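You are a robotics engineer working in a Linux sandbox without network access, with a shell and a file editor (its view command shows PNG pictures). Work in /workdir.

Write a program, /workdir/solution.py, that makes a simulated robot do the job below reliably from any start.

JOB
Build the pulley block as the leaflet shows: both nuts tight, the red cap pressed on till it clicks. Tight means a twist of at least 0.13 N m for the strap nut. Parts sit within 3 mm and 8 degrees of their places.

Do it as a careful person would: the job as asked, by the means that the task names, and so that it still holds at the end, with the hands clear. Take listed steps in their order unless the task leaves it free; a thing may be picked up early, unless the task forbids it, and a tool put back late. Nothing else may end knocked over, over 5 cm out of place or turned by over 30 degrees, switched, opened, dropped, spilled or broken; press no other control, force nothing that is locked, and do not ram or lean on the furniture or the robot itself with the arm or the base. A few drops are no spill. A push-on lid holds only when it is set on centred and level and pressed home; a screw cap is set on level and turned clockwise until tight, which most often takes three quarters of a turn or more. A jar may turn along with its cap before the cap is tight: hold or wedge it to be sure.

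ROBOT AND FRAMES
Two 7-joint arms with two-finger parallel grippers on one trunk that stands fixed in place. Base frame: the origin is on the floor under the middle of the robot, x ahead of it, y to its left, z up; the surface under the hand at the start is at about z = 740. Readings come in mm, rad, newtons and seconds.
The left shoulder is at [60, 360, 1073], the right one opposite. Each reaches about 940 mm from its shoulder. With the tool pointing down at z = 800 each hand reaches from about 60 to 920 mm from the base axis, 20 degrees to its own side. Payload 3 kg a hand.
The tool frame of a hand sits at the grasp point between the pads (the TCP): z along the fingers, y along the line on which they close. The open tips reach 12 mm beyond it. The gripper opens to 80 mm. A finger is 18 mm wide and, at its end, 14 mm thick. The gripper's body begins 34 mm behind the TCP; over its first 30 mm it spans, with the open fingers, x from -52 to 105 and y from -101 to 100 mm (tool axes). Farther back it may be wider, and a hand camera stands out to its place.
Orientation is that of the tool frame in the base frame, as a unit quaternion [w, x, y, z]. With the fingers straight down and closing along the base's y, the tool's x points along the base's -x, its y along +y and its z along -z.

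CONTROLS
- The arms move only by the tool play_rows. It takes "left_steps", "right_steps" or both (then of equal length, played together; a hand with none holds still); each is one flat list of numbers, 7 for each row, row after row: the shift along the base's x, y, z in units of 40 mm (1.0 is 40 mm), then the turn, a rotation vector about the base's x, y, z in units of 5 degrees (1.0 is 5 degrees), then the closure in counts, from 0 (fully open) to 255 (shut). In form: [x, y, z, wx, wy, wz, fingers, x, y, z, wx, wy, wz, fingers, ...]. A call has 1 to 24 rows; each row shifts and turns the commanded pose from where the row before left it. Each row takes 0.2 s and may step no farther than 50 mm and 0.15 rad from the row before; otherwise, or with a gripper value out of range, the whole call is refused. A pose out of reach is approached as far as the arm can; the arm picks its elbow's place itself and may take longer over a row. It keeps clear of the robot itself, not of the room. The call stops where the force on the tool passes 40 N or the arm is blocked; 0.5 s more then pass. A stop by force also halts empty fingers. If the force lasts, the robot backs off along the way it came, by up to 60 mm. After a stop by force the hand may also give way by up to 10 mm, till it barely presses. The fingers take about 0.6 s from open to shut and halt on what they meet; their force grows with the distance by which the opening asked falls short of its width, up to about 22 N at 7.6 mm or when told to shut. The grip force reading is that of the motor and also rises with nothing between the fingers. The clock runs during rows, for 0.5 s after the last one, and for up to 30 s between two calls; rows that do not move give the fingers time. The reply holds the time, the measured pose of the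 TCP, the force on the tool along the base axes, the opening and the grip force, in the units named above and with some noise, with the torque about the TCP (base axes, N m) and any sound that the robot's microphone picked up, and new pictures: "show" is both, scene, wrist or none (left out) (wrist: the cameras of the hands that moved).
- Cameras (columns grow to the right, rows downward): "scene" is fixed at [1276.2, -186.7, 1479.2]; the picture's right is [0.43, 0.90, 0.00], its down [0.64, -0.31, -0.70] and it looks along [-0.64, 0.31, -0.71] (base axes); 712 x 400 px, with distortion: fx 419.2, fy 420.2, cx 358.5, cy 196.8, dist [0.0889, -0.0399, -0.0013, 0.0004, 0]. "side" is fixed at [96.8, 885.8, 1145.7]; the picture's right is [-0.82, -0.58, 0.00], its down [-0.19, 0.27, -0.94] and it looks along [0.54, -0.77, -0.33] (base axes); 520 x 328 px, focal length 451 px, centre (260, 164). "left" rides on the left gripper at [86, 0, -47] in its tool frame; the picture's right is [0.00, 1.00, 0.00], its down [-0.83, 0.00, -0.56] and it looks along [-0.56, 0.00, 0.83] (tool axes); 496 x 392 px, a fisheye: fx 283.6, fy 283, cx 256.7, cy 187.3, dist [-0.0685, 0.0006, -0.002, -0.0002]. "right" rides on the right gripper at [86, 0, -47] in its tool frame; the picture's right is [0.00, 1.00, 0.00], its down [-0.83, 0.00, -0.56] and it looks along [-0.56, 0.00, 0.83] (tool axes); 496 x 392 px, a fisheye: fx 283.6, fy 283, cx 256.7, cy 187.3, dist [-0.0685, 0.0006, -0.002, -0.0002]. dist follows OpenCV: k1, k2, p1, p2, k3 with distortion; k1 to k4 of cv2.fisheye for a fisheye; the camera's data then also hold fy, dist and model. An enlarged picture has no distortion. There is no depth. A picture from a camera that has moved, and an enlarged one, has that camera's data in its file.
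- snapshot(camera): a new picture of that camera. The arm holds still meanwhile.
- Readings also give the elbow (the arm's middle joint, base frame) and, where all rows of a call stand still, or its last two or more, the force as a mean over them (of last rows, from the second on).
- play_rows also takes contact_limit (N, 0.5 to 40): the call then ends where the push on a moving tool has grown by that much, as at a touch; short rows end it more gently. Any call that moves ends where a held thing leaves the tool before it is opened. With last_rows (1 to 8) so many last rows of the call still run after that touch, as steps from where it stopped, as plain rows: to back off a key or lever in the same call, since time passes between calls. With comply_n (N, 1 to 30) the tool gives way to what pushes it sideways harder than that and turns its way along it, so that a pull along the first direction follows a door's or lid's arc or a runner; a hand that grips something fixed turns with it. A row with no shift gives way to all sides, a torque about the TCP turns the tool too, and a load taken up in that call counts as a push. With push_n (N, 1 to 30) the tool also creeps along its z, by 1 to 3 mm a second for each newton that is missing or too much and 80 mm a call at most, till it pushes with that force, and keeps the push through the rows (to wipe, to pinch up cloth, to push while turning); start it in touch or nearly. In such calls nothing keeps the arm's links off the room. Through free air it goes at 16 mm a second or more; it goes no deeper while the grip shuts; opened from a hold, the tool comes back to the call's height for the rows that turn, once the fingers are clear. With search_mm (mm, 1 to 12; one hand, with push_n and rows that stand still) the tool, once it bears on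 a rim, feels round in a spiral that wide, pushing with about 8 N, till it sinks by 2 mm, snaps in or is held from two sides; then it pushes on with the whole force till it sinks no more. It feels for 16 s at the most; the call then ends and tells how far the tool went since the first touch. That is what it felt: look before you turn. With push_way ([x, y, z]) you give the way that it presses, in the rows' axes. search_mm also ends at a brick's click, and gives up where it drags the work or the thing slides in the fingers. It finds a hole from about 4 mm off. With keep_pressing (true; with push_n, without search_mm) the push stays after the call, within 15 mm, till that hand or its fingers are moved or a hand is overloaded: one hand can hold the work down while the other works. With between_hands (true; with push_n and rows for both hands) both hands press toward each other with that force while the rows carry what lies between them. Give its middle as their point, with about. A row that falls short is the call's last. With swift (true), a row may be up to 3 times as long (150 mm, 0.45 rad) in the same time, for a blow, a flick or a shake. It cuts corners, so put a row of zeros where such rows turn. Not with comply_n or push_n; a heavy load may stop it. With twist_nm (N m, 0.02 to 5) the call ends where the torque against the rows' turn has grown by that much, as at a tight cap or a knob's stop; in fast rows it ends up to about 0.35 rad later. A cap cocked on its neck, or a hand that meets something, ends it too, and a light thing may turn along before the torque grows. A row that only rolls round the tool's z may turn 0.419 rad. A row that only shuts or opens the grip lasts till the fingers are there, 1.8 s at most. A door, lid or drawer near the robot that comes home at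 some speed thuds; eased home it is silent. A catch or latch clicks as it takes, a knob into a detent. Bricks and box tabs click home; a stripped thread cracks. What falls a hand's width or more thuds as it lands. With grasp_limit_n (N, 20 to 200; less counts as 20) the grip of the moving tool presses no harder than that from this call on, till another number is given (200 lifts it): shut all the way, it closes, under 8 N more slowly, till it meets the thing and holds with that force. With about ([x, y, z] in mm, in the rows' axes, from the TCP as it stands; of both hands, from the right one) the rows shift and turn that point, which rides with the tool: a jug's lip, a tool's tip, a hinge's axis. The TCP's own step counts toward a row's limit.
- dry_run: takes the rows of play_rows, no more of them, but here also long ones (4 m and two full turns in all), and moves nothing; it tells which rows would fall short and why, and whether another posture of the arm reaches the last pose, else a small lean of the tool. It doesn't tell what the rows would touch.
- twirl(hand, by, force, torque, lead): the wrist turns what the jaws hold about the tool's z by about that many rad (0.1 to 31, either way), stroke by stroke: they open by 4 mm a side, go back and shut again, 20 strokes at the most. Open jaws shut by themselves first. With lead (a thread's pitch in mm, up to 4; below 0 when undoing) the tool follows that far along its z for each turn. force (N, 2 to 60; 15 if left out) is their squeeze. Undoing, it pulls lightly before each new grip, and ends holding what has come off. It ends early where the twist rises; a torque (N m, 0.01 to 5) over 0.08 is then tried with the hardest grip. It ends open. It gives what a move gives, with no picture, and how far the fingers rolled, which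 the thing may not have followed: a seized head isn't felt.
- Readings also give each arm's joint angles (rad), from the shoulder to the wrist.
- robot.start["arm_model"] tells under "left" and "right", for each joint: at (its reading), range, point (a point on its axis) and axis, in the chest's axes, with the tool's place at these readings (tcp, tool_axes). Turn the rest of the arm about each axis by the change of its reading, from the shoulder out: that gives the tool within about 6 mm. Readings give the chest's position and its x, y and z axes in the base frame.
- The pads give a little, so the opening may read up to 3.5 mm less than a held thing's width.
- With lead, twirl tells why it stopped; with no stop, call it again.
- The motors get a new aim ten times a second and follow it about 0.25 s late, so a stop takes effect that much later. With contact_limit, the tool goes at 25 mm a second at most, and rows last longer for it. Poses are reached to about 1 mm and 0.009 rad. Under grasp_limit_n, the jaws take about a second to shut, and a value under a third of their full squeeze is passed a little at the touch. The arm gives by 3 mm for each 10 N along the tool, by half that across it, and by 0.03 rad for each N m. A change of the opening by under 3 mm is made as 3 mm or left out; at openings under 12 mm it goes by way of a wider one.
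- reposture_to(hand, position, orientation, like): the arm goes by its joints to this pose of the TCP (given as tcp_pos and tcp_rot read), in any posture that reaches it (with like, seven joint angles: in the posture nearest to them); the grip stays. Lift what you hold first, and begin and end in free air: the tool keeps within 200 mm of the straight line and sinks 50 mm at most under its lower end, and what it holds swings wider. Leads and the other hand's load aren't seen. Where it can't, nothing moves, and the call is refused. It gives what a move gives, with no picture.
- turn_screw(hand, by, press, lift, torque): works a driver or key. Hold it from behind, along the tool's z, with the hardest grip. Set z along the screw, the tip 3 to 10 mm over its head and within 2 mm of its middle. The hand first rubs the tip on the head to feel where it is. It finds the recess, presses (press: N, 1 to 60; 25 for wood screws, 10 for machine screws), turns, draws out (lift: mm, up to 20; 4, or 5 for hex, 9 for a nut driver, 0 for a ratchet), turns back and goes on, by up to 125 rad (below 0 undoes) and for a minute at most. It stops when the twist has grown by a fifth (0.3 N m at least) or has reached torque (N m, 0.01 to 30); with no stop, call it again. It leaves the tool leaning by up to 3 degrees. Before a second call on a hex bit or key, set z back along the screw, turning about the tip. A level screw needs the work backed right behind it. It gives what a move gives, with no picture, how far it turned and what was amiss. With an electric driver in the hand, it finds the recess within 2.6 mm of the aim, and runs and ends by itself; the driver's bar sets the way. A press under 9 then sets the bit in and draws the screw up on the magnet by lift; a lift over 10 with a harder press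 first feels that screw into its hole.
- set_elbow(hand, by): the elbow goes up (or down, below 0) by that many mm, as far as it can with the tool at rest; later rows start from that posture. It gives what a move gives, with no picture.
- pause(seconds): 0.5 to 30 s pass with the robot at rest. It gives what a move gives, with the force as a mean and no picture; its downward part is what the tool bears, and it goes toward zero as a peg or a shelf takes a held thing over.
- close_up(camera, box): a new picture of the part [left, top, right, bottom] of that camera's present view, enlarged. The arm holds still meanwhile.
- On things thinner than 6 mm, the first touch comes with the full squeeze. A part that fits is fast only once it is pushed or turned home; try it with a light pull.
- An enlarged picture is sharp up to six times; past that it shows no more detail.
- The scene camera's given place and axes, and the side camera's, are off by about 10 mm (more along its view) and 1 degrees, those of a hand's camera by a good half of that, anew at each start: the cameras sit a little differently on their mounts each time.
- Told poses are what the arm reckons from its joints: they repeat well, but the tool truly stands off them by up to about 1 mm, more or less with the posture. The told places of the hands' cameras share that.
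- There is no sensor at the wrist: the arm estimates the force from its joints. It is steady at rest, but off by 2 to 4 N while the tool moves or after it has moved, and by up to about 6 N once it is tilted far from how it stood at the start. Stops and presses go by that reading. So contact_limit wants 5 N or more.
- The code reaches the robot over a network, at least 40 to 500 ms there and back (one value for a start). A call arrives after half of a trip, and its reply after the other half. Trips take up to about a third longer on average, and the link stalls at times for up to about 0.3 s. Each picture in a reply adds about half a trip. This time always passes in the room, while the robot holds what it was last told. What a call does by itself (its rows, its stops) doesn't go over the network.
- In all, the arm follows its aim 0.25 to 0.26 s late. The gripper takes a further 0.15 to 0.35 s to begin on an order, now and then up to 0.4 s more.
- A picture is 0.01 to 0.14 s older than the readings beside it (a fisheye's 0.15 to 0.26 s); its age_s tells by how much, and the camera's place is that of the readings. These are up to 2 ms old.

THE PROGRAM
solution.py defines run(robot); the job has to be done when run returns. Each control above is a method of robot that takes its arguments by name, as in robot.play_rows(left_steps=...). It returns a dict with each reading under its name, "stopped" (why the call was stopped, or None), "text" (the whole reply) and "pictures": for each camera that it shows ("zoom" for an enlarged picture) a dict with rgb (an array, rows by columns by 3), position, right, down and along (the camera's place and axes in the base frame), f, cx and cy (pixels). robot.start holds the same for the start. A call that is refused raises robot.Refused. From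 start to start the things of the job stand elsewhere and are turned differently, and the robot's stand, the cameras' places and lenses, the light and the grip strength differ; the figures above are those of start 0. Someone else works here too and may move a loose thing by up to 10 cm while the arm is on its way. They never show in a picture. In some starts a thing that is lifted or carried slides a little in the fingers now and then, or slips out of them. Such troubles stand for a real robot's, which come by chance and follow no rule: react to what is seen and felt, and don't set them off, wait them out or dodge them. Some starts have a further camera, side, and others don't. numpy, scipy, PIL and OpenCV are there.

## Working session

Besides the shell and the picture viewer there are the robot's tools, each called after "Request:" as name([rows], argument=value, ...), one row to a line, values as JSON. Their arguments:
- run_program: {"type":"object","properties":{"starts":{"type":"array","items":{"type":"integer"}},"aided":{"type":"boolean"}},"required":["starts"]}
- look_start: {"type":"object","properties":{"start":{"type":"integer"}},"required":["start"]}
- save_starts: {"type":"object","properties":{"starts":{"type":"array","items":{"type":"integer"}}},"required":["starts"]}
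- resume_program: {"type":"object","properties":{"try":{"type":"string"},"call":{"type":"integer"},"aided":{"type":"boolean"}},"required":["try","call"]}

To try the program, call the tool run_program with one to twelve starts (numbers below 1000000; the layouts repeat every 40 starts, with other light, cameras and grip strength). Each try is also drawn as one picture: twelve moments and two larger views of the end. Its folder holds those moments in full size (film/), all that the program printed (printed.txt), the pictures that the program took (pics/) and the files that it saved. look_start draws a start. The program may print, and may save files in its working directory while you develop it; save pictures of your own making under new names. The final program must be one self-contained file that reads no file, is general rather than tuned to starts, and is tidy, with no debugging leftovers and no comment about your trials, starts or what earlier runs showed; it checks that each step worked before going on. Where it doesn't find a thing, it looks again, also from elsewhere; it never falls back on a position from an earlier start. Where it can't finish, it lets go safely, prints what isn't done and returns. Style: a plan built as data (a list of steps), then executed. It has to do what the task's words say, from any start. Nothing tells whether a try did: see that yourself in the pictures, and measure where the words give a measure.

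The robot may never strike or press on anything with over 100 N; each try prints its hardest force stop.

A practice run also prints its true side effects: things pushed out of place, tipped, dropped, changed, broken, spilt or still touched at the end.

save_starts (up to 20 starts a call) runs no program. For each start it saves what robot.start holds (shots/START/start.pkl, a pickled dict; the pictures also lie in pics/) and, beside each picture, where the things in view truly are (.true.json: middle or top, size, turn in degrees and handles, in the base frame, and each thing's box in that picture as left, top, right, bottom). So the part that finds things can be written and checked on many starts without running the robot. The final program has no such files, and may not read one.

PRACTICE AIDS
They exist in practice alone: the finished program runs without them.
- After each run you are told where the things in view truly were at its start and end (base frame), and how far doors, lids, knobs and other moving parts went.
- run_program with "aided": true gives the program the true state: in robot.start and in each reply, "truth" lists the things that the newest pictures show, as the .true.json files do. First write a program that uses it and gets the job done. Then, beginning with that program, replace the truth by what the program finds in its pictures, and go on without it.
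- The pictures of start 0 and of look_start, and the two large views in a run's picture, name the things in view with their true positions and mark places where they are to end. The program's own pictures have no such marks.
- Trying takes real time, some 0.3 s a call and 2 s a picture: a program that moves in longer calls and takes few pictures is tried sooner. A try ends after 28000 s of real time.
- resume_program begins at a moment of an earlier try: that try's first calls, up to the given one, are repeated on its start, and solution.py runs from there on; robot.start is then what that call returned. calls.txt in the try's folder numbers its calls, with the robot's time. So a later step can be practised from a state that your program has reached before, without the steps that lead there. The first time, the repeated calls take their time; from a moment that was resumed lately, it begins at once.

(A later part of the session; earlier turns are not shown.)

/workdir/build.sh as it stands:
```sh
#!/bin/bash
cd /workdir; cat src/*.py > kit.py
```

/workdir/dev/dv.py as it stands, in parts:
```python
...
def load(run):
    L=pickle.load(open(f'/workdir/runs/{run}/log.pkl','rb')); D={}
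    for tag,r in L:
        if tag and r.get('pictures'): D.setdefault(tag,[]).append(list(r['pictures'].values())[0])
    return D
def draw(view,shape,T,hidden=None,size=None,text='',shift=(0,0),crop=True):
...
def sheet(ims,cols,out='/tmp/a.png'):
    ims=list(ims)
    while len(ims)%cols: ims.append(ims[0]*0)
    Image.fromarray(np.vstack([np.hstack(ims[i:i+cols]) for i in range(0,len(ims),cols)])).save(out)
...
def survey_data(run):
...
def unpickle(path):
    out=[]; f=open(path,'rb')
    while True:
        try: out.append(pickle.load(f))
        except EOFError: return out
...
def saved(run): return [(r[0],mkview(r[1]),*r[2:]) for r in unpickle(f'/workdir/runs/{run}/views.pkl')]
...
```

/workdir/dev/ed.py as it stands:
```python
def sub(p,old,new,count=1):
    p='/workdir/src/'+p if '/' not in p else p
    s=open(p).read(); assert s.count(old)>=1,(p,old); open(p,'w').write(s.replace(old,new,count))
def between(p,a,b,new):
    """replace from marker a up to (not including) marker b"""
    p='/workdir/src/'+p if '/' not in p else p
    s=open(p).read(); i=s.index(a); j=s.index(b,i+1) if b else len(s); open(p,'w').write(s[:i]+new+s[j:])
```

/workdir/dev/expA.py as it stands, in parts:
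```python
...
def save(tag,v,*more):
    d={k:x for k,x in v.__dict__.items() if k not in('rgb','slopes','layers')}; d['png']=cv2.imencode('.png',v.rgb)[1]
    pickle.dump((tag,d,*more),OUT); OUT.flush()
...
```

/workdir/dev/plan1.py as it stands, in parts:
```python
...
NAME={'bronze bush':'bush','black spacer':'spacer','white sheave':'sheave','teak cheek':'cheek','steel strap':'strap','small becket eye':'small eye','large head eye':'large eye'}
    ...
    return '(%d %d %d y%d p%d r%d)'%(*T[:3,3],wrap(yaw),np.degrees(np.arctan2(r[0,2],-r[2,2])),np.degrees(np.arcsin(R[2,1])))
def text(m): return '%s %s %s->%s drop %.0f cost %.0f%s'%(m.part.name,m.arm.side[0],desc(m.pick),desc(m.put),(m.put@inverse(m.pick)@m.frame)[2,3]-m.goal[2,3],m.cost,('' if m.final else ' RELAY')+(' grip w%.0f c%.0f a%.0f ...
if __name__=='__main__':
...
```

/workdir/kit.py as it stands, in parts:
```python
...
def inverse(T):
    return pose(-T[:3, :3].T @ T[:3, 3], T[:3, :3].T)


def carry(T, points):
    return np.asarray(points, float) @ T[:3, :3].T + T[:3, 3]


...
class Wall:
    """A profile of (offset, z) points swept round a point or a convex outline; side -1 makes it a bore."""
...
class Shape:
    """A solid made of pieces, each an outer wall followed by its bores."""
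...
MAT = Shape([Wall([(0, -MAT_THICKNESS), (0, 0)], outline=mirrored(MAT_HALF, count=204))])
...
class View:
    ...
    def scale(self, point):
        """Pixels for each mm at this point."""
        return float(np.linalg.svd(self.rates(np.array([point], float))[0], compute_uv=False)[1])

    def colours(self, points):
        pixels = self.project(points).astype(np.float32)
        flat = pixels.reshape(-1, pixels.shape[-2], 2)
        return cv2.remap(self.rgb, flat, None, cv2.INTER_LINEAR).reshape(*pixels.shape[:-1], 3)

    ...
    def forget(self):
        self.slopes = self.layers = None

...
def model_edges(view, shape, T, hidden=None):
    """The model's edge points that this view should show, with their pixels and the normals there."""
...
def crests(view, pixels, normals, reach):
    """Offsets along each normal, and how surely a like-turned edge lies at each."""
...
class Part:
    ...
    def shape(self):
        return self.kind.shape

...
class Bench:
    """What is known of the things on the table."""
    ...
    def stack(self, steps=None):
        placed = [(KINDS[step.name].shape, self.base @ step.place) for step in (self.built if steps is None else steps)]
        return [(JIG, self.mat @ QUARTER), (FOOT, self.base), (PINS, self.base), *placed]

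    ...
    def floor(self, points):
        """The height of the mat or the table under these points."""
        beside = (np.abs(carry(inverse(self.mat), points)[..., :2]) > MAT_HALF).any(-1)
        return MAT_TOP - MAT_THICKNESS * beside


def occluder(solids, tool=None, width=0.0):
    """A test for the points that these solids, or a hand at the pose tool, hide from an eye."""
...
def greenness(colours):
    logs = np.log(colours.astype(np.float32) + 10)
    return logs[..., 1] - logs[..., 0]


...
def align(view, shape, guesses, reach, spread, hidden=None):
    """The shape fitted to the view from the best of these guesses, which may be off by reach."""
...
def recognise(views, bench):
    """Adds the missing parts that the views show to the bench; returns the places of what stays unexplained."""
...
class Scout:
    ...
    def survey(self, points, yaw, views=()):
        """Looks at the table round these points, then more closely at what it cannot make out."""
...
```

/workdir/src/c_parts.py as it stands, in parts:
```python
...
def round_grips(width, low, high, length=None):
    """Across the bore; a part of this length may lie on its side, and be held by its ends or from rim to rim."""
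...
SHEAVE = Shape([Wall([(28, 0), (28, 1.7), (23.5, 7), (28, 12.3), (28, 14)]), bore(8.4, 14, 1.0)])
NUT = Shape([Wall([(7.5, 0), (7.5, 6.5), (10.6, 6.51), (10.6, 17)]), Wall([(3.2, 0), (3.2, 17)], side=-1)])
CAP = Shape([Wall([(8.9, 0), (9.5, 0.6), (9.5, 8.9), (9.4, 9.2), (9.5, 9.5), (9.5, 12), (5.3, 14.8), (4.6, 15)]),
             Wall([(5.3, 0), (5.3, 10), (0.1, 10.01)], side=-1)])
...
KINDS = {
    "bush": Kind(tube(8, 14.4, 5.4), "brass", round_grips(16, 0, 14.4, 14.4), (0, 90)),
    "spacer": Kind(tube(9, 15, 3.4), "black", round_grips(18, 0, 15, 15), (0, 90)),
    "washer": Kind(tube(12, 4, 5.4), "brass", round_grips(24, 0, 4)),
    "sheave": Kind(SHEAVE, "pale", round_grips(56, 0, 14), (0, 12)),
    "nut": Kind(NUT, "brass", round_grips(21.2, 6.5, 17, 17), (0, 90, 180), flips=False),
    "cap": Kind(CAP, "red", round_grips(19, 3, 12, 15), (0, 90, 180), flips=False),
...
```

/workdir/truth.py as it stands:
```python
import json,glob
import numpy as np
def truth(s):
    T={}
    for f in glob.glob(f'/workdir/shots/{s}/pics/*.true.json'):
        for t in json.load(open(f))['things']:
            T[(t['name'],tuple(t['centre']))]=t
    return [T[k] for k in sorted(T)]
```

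View /tmp/a.png

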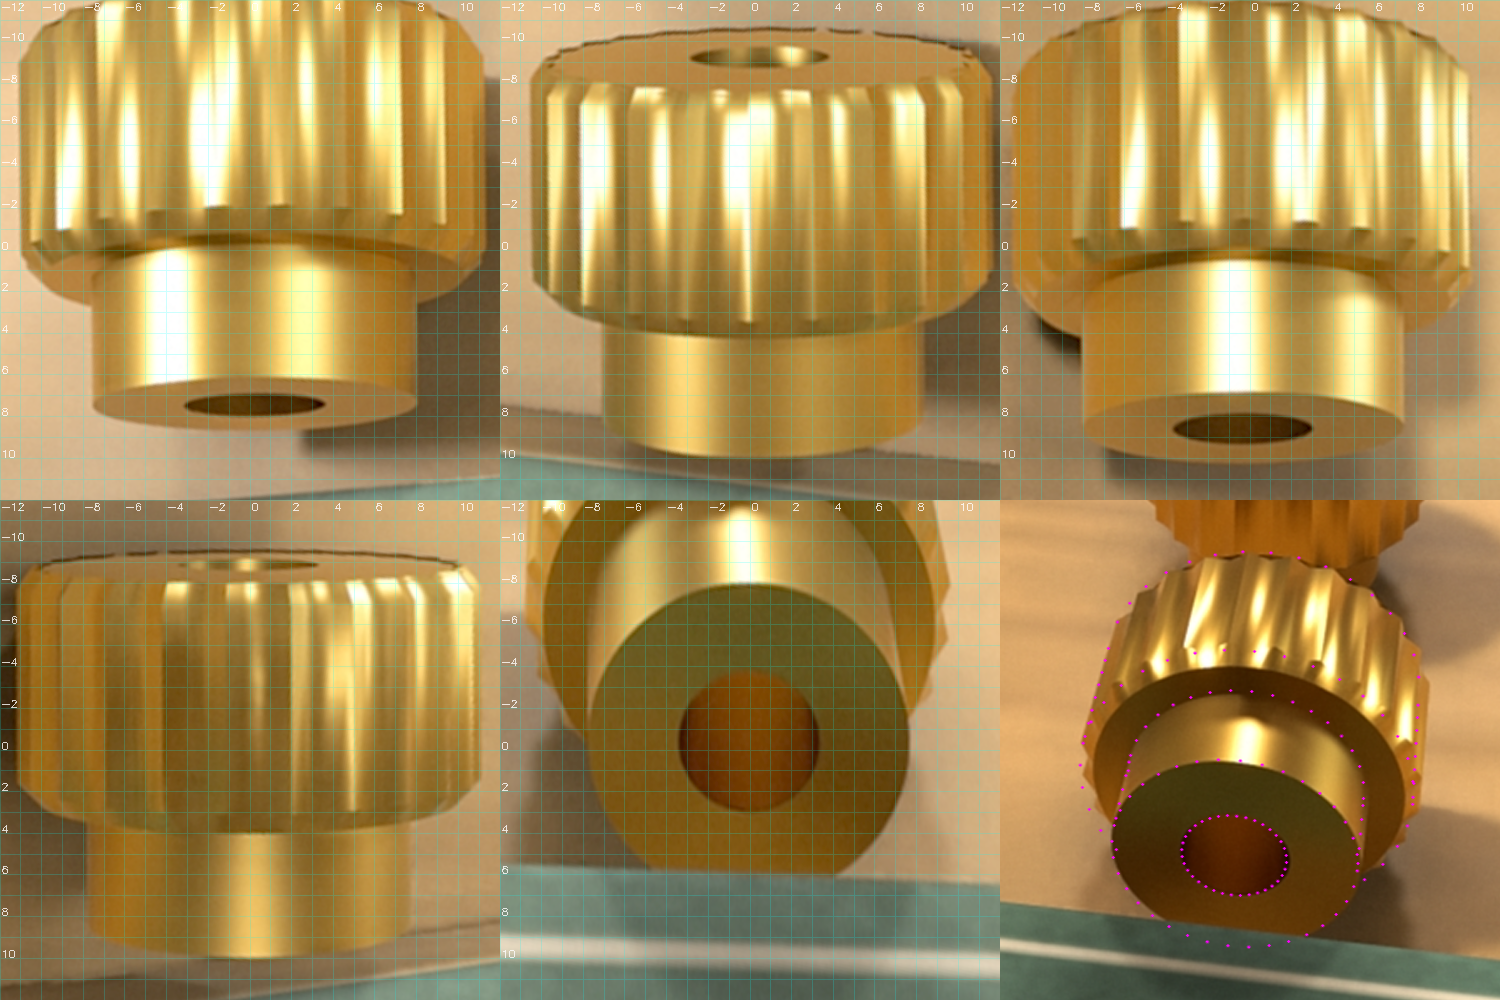

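```bash
cd /workdir && cat > /tmp/t.py <<'EOF'
from dv import *
import re
S=[]
for s in (44,52,71):
    for r in saved(f'024_start{s}'):
        if r[0]=='nut': S.append((r[1],r[2],occluder([(MAT,r[3])])))
n0=len(S)
for s in (41,48,44,42,45,46):
    R=saved(f'024_start{s}'); V={r[1].n:r[1] for r in R if r[0]=='tile'}
    for r in unpickle(f'runs/024_start{s}/fits.pkl'):
        if r['ctx']=='identify' and r['shape']=='nut' and r['score']>.55 and r['pose'][2,2]>.9: S.append((V[r['view']['n']],r['pose'],None))
print(n0,len(S))
for prof in ([(7.5, 0), (7.5, 6.5), (10.6, 6.51), (10.6, 17)],
  [(7.5,0),(7.5,6),(9.8,6.01),(10.4,6.7),(10.7,7.5),(10.7,17)],
  [(7.5,0),(7.5,6),(9.8,6.01),(10.4,6.7),(10.7,7.5),(10.7,16),(10.4,17)],
  [(7.5,0),(7.5,6),(9.8,6.01),(10.4,6.7),(10.7,7.5),(10.7,16),(10.5,16.6),(10.2,17)],
  [(7.5,0),(7.5,6),(9.8,6.01),(10.5,6.8),(10.8,7.5),(10.8,16),(10.55,16.6),(10.1,17)],
  [(7.5,0),(7.5,6),(10,6.01),(10.6,6.7),(10.9,7.5),(10.9,16),(10.7,16.6),(10.3,17)],
  [(7.5,0),(7.5,6),(9.6,6.01),(10.3,6.8),(10.6,7.5),(10.6,16),(10.4,16.6),(10,17)]):
    sh=Shape([Wall(prof),Wall([(3.2, 0), (3.2, 17)], side=-1)])
    x=np.array([align(v,sh,[T],3,[2,2,2.5,3,3,5],h).support for v,T,h in S]); print('%.3f %.3f'%(x[:n0].mean(),x[n0:].mean()),x)
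EOF
./py /tmp/t.py; grep seen runs/024_start46/trace.txt | cut -c17-80 | paste - - 
```

```text
7 18
0.550 0.728 [0.55 0.48 0.53 0.63 0.53 0.58 0.56 0.73 0.65 0.75 0.77 0.76 0.66 0.72 0.77 0.64 0.75 0.79]
0.663 0.734 [0.7  0.59 0.69 0.72 0.65 0.67 0.62 0.74 0.67 0.76 0.8  0.77 0.66 0.73 0.77 0.65 0.75 0.79]
0.693 0.735 [0.74 0.62 0.71 0.73 0.68 0.7  0.67 0.74 0.67 0.75 0.78 0.78 0.66 0.73 0.77 0.65 0.76 0.81]
0.704 0.735 [0.75 0.64 0.72 0.73 0.69 0.72 0.68 0.73 0.67 0.74 0.76 0.78 0.67 0.73 0.77 0.67 0.77 0.79]
0.709 0.739 [0.74 0.65 0.7  0.74 0.71 0.75 0.67 0.74 0.67 0.75 0.75 0.78 0.68 0.73 0.78 0.68 0.77 0.8 ]
0.661 0.736 [0.69 0.6  0.66 0.74 0.65 0.75 0.53 0.73 0.67 0.75 0.76 0.78 0.68 0.73 0.77 0.65 0.75 0.8 ]
0.660 0.728 [0.73 0.64 0.7  0.73 0.58 0.7  0.54 0.74 0.65 0.74 0.75 0.79 0.66 0.73 0.77 0.64 0.75 0.79]
 seen strap 0.33 [561 340 753] tilt 20 pic 30	 seen strap 0.33 [561 340 753] tilt 21 pic 30
 seen large eye 0.64 [625 33 755] tilt 6 pic 24	 seen bush 0.66 [541 269 747] tilt 90 pic 25
 seen bush 0.74 [866 274 756] tilt 2 pic 27	 seen strap 0.32 [560 340 754] tilt 16 pic 30
 seen bush 0.79 [561 56 754] tilt 2 pic 24	 seen bush 0.44 [499 222 757] tilt 87 pic 25
 seen cap 0.52 [906 -115 745] tilt 178 pic 21	 seen spacer 0.86 [786 385 755] tilt 1 pic 29
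 seen large eye 0.33 [559 364 761] tilt 8 pic 30	 seen small eye 0.74 [615 -51 754] tilt 11 pic 19
 seen bush 0.42 [500 330 754] tilt 87 pic 30	 seen bush 0.43 [500 311 755] tilt 87 pic 30
 seen bush 0.54 [499 101 760] tilt 82 pic 24	 seen sheave 0.28 [726 404 748] tilt 6 pic 29
 seen nut 0.76 [865 38 755] tilt 1 pic 22	 seen bush 0.45 [499 224 756] tilt 87 pic 25
 seen spacer 0.83 [850 239 757] tilt 1 pic 27	 seen bush 0.45 [501 120 755] tilt 84 pic 24
 seen nut 0.80 [910 -245 747] tilt 3 pic 16	 seen strap 0.30 [563 -242 761] tilt 17 pic 18
 seen spacer 0.48 [501 437 750] tilt 86 pic 31	 seen spacer 0.25 [929 -138 749] tilt 86 pic 16
 seen sheave 0.69 [722 405 757] tilt 18 pic 31	 seen sheave 0.69 [722 405 757] tilt 18 pic 31
 seen spacer 0.31 [554 -295 758] tilt 94 pic 13	 seen spacer 0.87 [598 449 747] tilt 2 pic 31
 seen spacer 0.81 [746 239 757] tilt 1 pic 26	 seen spacer 0.28 [856 -296 758] tilt 92 pic 15
 seen bush 0.41 [860 403 756] tilt 85 pic 28	 seen cheek 0.78 [819 -217 759] tilt 1 pic 16
 seen spacer 0.27 [821 -295 748] tilt 88 pic 14	 seen washer 0.76 [664 193 750] tilt 2 pic 26
 seen sheave 0.34 [716 402 750] tilt 4 pic 30	 seen spacer 0.23 [749 -295 747] tilt 93 pic 14
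 seen bush 0.29 [858 -300 757] tilt 95 pic 16	 seen bush 0.08 [779 -299 748] tilt 92 pic 17
 seen strap 0.81 [825 51 758] tilt 1 pic 7	 seen cheek 0.79 [714 -216 759] tilt 1 pic 17
 seen spacer 0.44 [496 -310 754] tilt 87 pic 13	 seen sheave 0.83 [683 297 756] tilt 1 pic 29
 seen spacer 0.22 [848 -297 751] tilt 91 pic 14	 seen sheave 0.79 [761 315 756] tilt 1 pic 29
 seen spacer 0.26 [920 253 750] tilt 96 pic 28	 seen large eye 0.26 [547 278 753] tilt 12 pic 25
 seen sheave 0.63 [723 405 756] tilt 17 pic 32	 seen spacer 0.19 [712 -295 747] tilt 88 pic 13
 seen large eye 0.12 [710 -277 749] tilt 0 pic 18	 seen spacer 0.25 [860 -293 748] tilt 84 pic 15
 seen nut 0.01 [631 -296 750] tilt 87 pic 13	 seen sheave 0.82 [683 297 756] tilt 1 pic 29
 seen cheek 0.80 [609 -217 760] tilt 1 pic 18	 seen spacer 0.22 [733 -294 747] tilt 90 pic 14
 seen spacer 0.45 [496 -97 751] tilt 86 pic 19	 seen bush 0.44 [494 -200 757] tilt 85 pic 18
 seen small eye 0.34 [797 378 752] tilt 10 pic 28	 seen spacer 0.48 [909 -107 748] tilt 89 pic 16
 seen small eye 0.46 [782 379 747] tilt 3 pic 29	 seen bush 0.26 [641 404 748] tilt 86 pic 30
 seen nut 0.48 [499 568 751] tilt 90 pic 31	 seen bush 0.43 [502 3 741] tilt 88 pic 24
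 seen bush 0.00 [726 -299 748] tilt 91 pic 17	 seen spacer 0.56 [795 171 761] tilt 96 pic 27
 seen sheave 0.63 [723 405 757] tilt 17 pic 32	 seen nut 0.51 [482 -434 748] tilt 91 pic 13
 seen large eye 0.19 [606 -275 750] tilt 2 pic 13	 seen bush 0.49 [843 402 757] tilt 87 pic 29
 seen spacer 0.25 [744 -298 750] tilt 88 pic 13	 seen cap 0.00 [811 -159 760] tilt 89 pic 21
 seen small eye 0.33 [788 397 754] tilt 14 pic 28	 seen nut 0.42 [767 405 747] tilt 90 pic 35
 seen spacer 0.40 [764 390 759] tilt 94 pic 35	 seen spacer 0.39 [805 169 757] tilt 91 pic 36
 seen spacer 0.35 [825 95 753] tilt 4 pic 36	 seen spacer 0.44 [487 159 753] tilt 83 pic 37
 seen spacer 0.41 [486 73 755] tilt 83 pic 37	 seen cap 0.52 [902 -115 749] tilt 92 pic 38
 seen bush 0.30 [895 -151 748] tilt 87 pic 38	 seen spacer 0.50 [472 -394 753] tilt 86 pic 39
 seen nut 0.45 [466 -478 742] tilt 84 pic 39	 seen spacer 0.41 [856 388 757] tilt 92 pic 40
 seen cap 0.64 [480 590 740] tilt 90 pic 41	
```

```bash
cd /workdir && cat > /tmp/e.py <<'EOF'
from ed import *
between('c_parts.py','NUT = Shape(','CAP = Shape','''NUT = Shape([Wall([(7.5, 0), (7.5, 6), (9.8, 6.01), (10.5, 6.8), (10.8, 7.5), (10.8, 16), (10.55, 16.6), (10.1, 17)]),
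             Wall([(3.2, 0), (3.2, 17)], side=-1)])
''')
sub('c_parts.py','round_grips(21.2, 6.5, 17, 17)','round_grips(21.4, 7, 17, 17)')
EOF
./py /tmp/e.py; ./build.sh; cat >> dev/dv.py <<'EOF'
def tiles_of(run):
    import os
    if os.path.exists(f'/workdir/runs/{run}/views.pkl') and run>='024':
        R=[r for r in saved(run) if r[0]=='tile']; return [r[1] for r in R],R[0][2]
    return survey_data(run)
EOF
mkdir -p /workdir/dev/cand; cat > dev/rec2.py <<'EOF'
"""Exhaustive candidates of each survey."""
from dv import *
import sys,time,kit
real=kit.match
for run in sys.argv[1:]:
    tiles,mat=tiles_of(run); b=Bench(mat); log=[]
    b.missing=lambda: {k:1 for k in KINDS}
    def match(v,name,*a):
        r=real(v,name,*a)
        if r[0]>.3: log.append((tiles.index(v),name,r[1].pose,r[0],a[-1] is not None))
        return r
    kit.match=match; t=time.time(); recognise(tiles,b)
    pickle.dump((log,[(p.name,p.pose) for p in b.loose]),open(f'/workdir/dev/cand/{run}.pkl','wb')); print(run,len(log),len(b.loose),'%.0f s'%(time.time()-t),flush=True)
EOF
export OMP_NUM_THREADS=1 OPENBLAS_NUM_THREADS=1; (./py dev/rec2.py 024_start{46,41,48,44} 019_start{6,26,30,23,16} > /tmp/r1.txt 2>&1 &); (./py dev/rec2.py 024_start{52,71,42,45} 019_start{11,22,12} 018_start{0,3} > /tmp/r2.txt 2>&1 &) ; sleep 570; cat /tmp/r1.txt /tmp/r2.txt
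```

```text
024_start46 147 22 81 s
024_start41 112 20 68 s
024_start48 110 22 64 s
024_start44 99 21 66 s
019_start6 125 20 70 s
019_start26 118 20 66 s
019_start30 132 21 61 s
019_start23 122 20 71 s
024_start52 116 21 65 s
024_start71 104 22 79 s
024_start42 107 20 59 s
024_start45 136 21 72 s
019_start11 129 23 67 s
019_start22 97 19 63 s
019_start12 125 21 60 s
018_start0 117 21 68 s
```

```bash
cd /workdir && sleep 45; cat > dev/rec3.py <<'EOF'
"""Labels the candidates and computes features."""
from dv import *
import glob,os
from truth import truth
from plan1 import NAME
rows=[]
for f in sorted(glob.glob('dev/cand/0*.pkl')):
    run=os.path.basename(f)[:-4]; s=int(run.split('start')[1])%40; tiles,mat=tiles_of(run); log,loose=pickle.load(open(f,'rb')); b=Bench(mat)
    T=[(NAME[x['name']],np.array(x['centre'])) for x in truth(s) if x['name'] in NAME]
    for vi,name,P,score,hid in log:
        v=tiles[vi]; p=Part(name,P); fl=float(b.floor(p.middle))
        hidden=None if not hid else occluder(b.stack()) if np.linalg.norm(p.middle-b.base[:3,3])<130 else occluder([(MAT,mat)])
        d=[(np.linalg.norm(p.middle-c),n) for n,c in T]; dist,n=min(d)
        label='T' if dist<6 and n==name else 'W' if dist<KINDS[n].shape.radius+4 else '?' if name in('nut','cap','washer') else 'F'
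        pts,px,nr=model_edges(v,p.shape,P,hidden); sc=v.scale(p.middle); sig=max(.1,.9/sc)*sc
        off,sure=crests(v,px,nr,int(3*sig)+2); sup=(sure*np.exp(-.125*(off/sig)**2)).max(1)
        a=np.arctan2(nr[:,1],nr[:,0]); bal=min((sup*np.cos(a-k*np.pi/8)**4).sum()/(np.cos(a-k*np.pi/8)**4).sum() for k in range(8))
        inner=carry(P,p.shape.skin+.12*(p.shape.middle-p.shape.skin)); sh=~hidden(v.eye,inner) if hidden else np.ones(len(inner),bool)
        col=v.colours(inner[sh if sh.any() else ~sh][None])[0]
        rows.append(dict(run=run,vi=vi,name=name,label=label,score=score,sup=sup.mean(),bal=bal,col=np.median(col,0),green=(greenness(col)>.1).mean(),at=carry(inverse(mat),p.middle),tilt=p.tilt,low=(lambda k:(k[:,2]-b.floor(k)).min())(carry(P,p.shape.skin)),n=len(px),im=draw(v,p.shape,P,hidden,size=130) if score>.45 else None))
    for v in tiles: v.forget()
pickle.dump(rows,open('/tmp/rows.pkl','wb'))
EOF
./py dev/rec3.py; cat > /tmp/t.py <<'EOF'
from dv import *
R=pickle.load(open('/tmp/rows.pkl','rb'))
def im(r):
    i=r['im'].copy()
    for k,t in enumerate(('%s %s %s'%(r['run'][9:],r['label'],r['name']),'%.2f b%.2f g%.1f'%(r['score'],r['bal'],r['green']))): cv2.putText(i,t,(2,12+112*k),0,.42,(255,255,0),1,cv2.LINE_AA)
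    return i
F=sorted([r for r in R if r['label'] in 'FW' and r['score']>.5],key=lambda r:-r['score'])[:36]
Q=sorted([r for r in R if r['label']=='?' and .5<r['score']<.69],key=lambda r:-r['score'])[:36]
T=sorted([r for r in R if r['label']=='T' and r['score']>.45],key=lambda r:r['score'])[:24]
print(len(R),Counter(r['label'] for r in R if r['score']>.55))
sheet([im(r) for r in F+Q+T],12)
EOF
./py /tmp/t.py
```

```text
2147 Counter({'T': 364, '?': 89, 'W': 41, 'F': 14})
```

View /tmp/a.png

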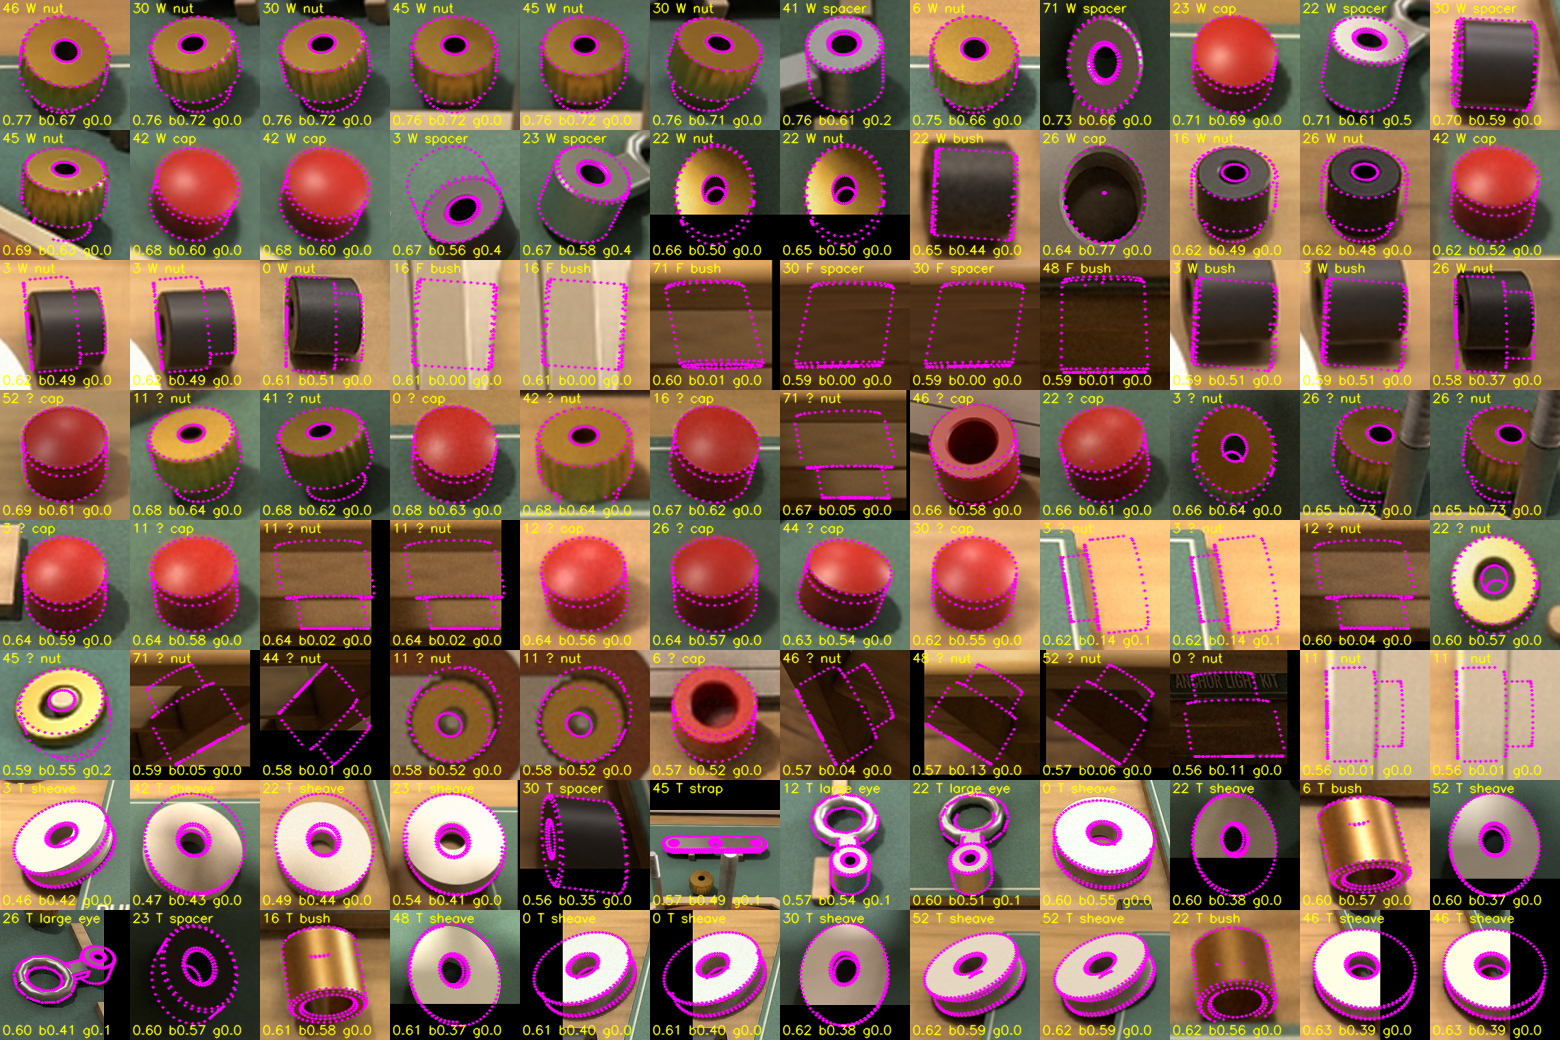

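```bash
cd /workdir && cat > /tmp/t.py <<'EOF'
from dv import *
R=pickle.load(open('/tmp/rows.pkl','rb'))
M={}
for run in sorted({r['run'] for r in R}):
    tiles,mat=tiles_of(run)
    for k,v in enumerate(tiles):
        c=v.rgb[::4,::4].reshape(-1,3); g=c[greenness(c)>.1]; M[run,k]=np.median(g,0) if len(g)>50 else None
    m=np.array([M[run,k] for k in range(len(tiles)) if M[run,k] is not None]); M[run]=np.median(m,0); print(run[9:],M[run].round(),end=';')
print()
import matplotlib; matplotlib.use('Agg'); import matplotlib.pyplot as plt
fig,ax=plt.subplots(1,3,figsize=(16,5.5))
for n in KINDS:
    S=[r for r in R if r['name']==n and (r['label']=='T' and r['score']>.55 or n in('nut','cap','washer') and r['score']>.62 and r['bal']>.52)]
    c=np.array([r['col'] for r in S])+5; m=np.array([M[r['run']] for r in S])+5
    L=np.log(c); ax[0].scatter(L[:,0]-L[:,1],L[:,2]-L[:,1],label=n,s=12); ax[2].scatter(L[:,2]-L[:,1],c[:,1],s=12)
    L=np.log(c/m); ax[1].scatter(L[:,0]-L[:,1],L[:,2]-L[:,1],s=12)
ax[0].legend(); [a.grid() for a in ax]; plt.tight_layout(); plt.savefig('/tmp/a.png',dpi=85)
EOF
./py /tmp/t.py
```

```text
0 [ 98. 123. 105.];3 [108. 131. 110.];11 [110. 134. 107.];12 [102. 128. 112.];16 [ 98. 120.  98.];22 [ 94. 116.  94.];23 [ 88. 112.  90.];26 [79. 98. 83.];30 [ 98. 121. 108.];6 [117. 145. 126.];41 [74. 94. 79.];42 [ 98. 120. 102.];44 [ 92. 116.  98.];45 [ 92. 115. 100.];46 [ 88. 109.  94.];48 [119. 145. 118.];52 [ 83. 108.  96.];71 [ 96. 117.  95.];Traceback (most recent call last):
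  File "/tmp/t.py", line 10, in <module>
    import matplotlib; matplotlib.use('Agg'); import matplotlib.pyplot as plt
    ^^^^^^^^^^^^^^^^^
ModuleNotFoundError: No module named 'matplotlib'
```

View /tmp/a.png

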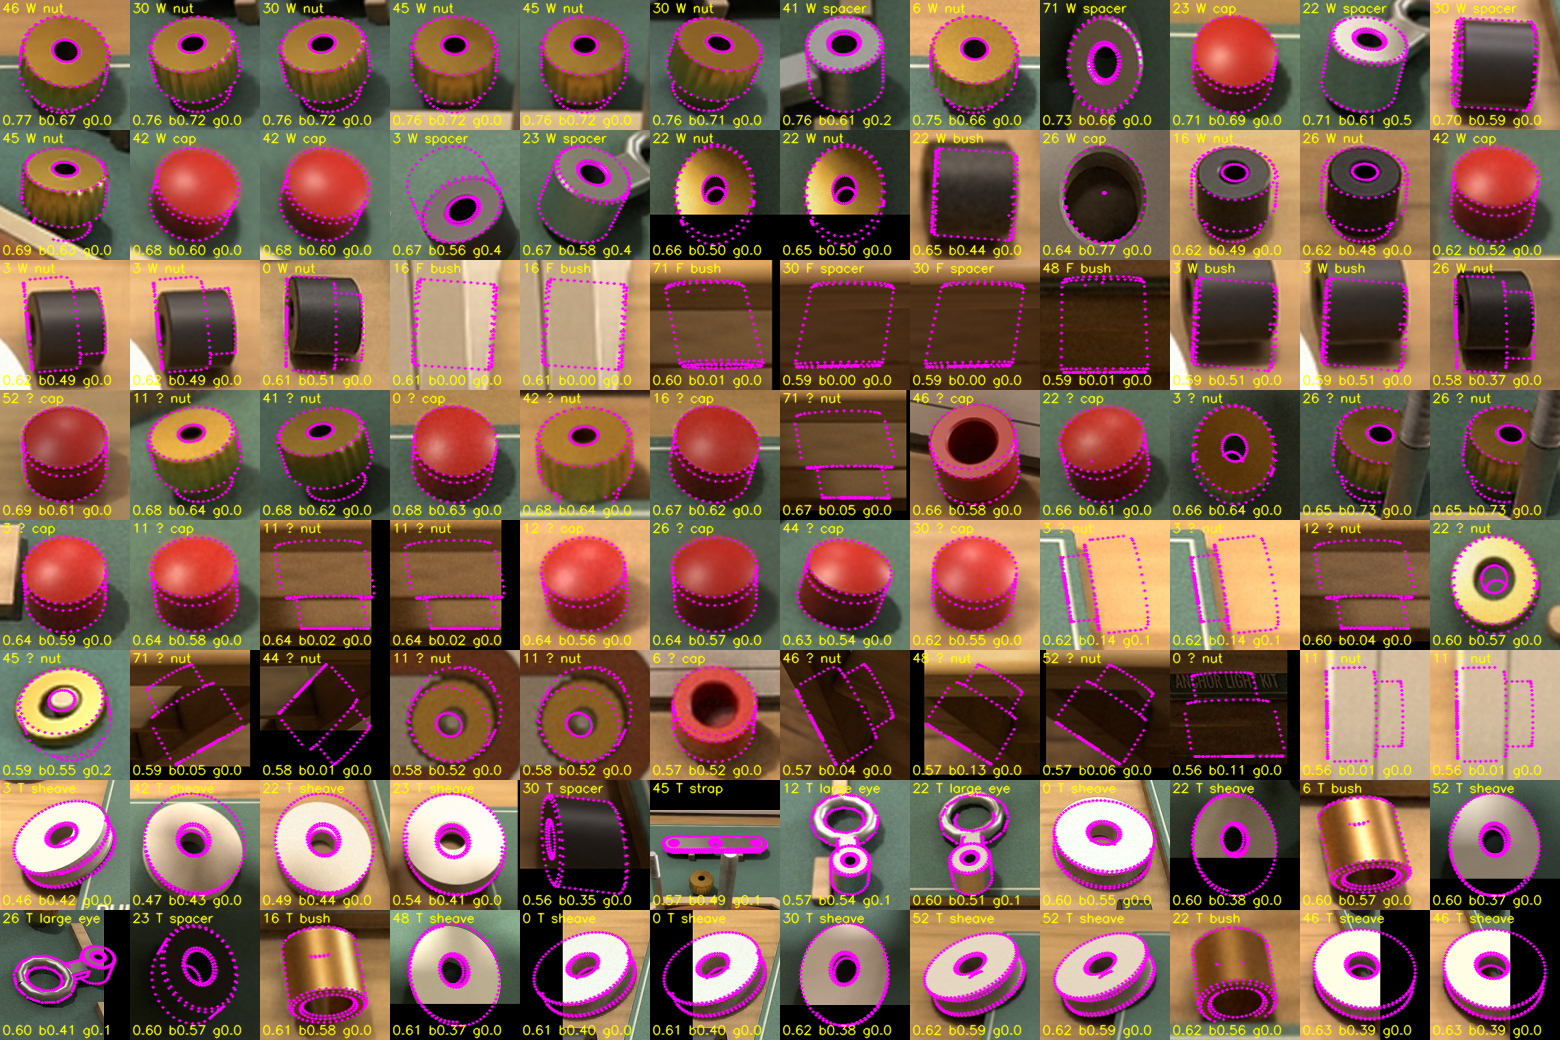

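```bash
cd /workdir && cat > /tmp/t.py <<'EOF'
from dv import *
R=pickle.load(open('/tmp/rows.pkl','rb'))
im=np.full((520,1200,3),255,np.uint8)
C=dict(zip(KINDS,[(200,120,0),(0,0,0),(220,220,0),(150,150,255),(0,160,0),(255,0,0),(150,60,20),(0,200,255),(200,0,200),(255,130,255)]))
def A(x,y): return int(80+x*330),int(110-y*250)
def B(x,y): return int(1080+x*280),int(500-y*1.9)
for t in np.arange(-1.6,1.7,.2):
    cv2.line(im,A(t,.4),A(t,-1.6),(220,)*3) if -.3<t<1.5 else 0; cv2.putText(im,'%.1f'%t,A(t,.35),0,.35,(0,0,0)) if -.3<t<1.5 else 0
    if t<.3: cv2.line(im,A(-.2,t),A(1.5,t),(220,)*3); cv2.putText(im,'%.1f'%t,A(-.22,t),0,.35,(0,0,0)); cv2.line(im,B(t,0),B(t,255),(220,)*3); cv2.putText(im,'%.1f'%t,B(t,0),0,.35,(0,0,0))
for g in range(0,256,40): cv2.line(im,B(-1.6,g),B(.3,g),(220,)*3); cv2.putText(im,str(g),B(.3,g),0,.35,(0,0,0))
for k,n in enumerate(KINDS):
    cv2.putText(im,n,(480,330+16*k),0,.45,C[n])
    for r in R:
        if r['name']==n and (r['label']=='T' and r['score']>.55 or n in('nut','cap','washer') and r['score']>.645 and r['bal']>.52):
            c=r['col']+5; L=np.log(c); cv2.circle(im,A(L[0]-L[1],L[2]-L[1]),3,C[n],-1); cv2.circle(im,B(L[2]-L[0],c[1]),3,C[n],-1)
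Image.fromarray(im).save('/tmp/a.png')
EOF
./py /tmp/t.py
```

```text
(no output)
```

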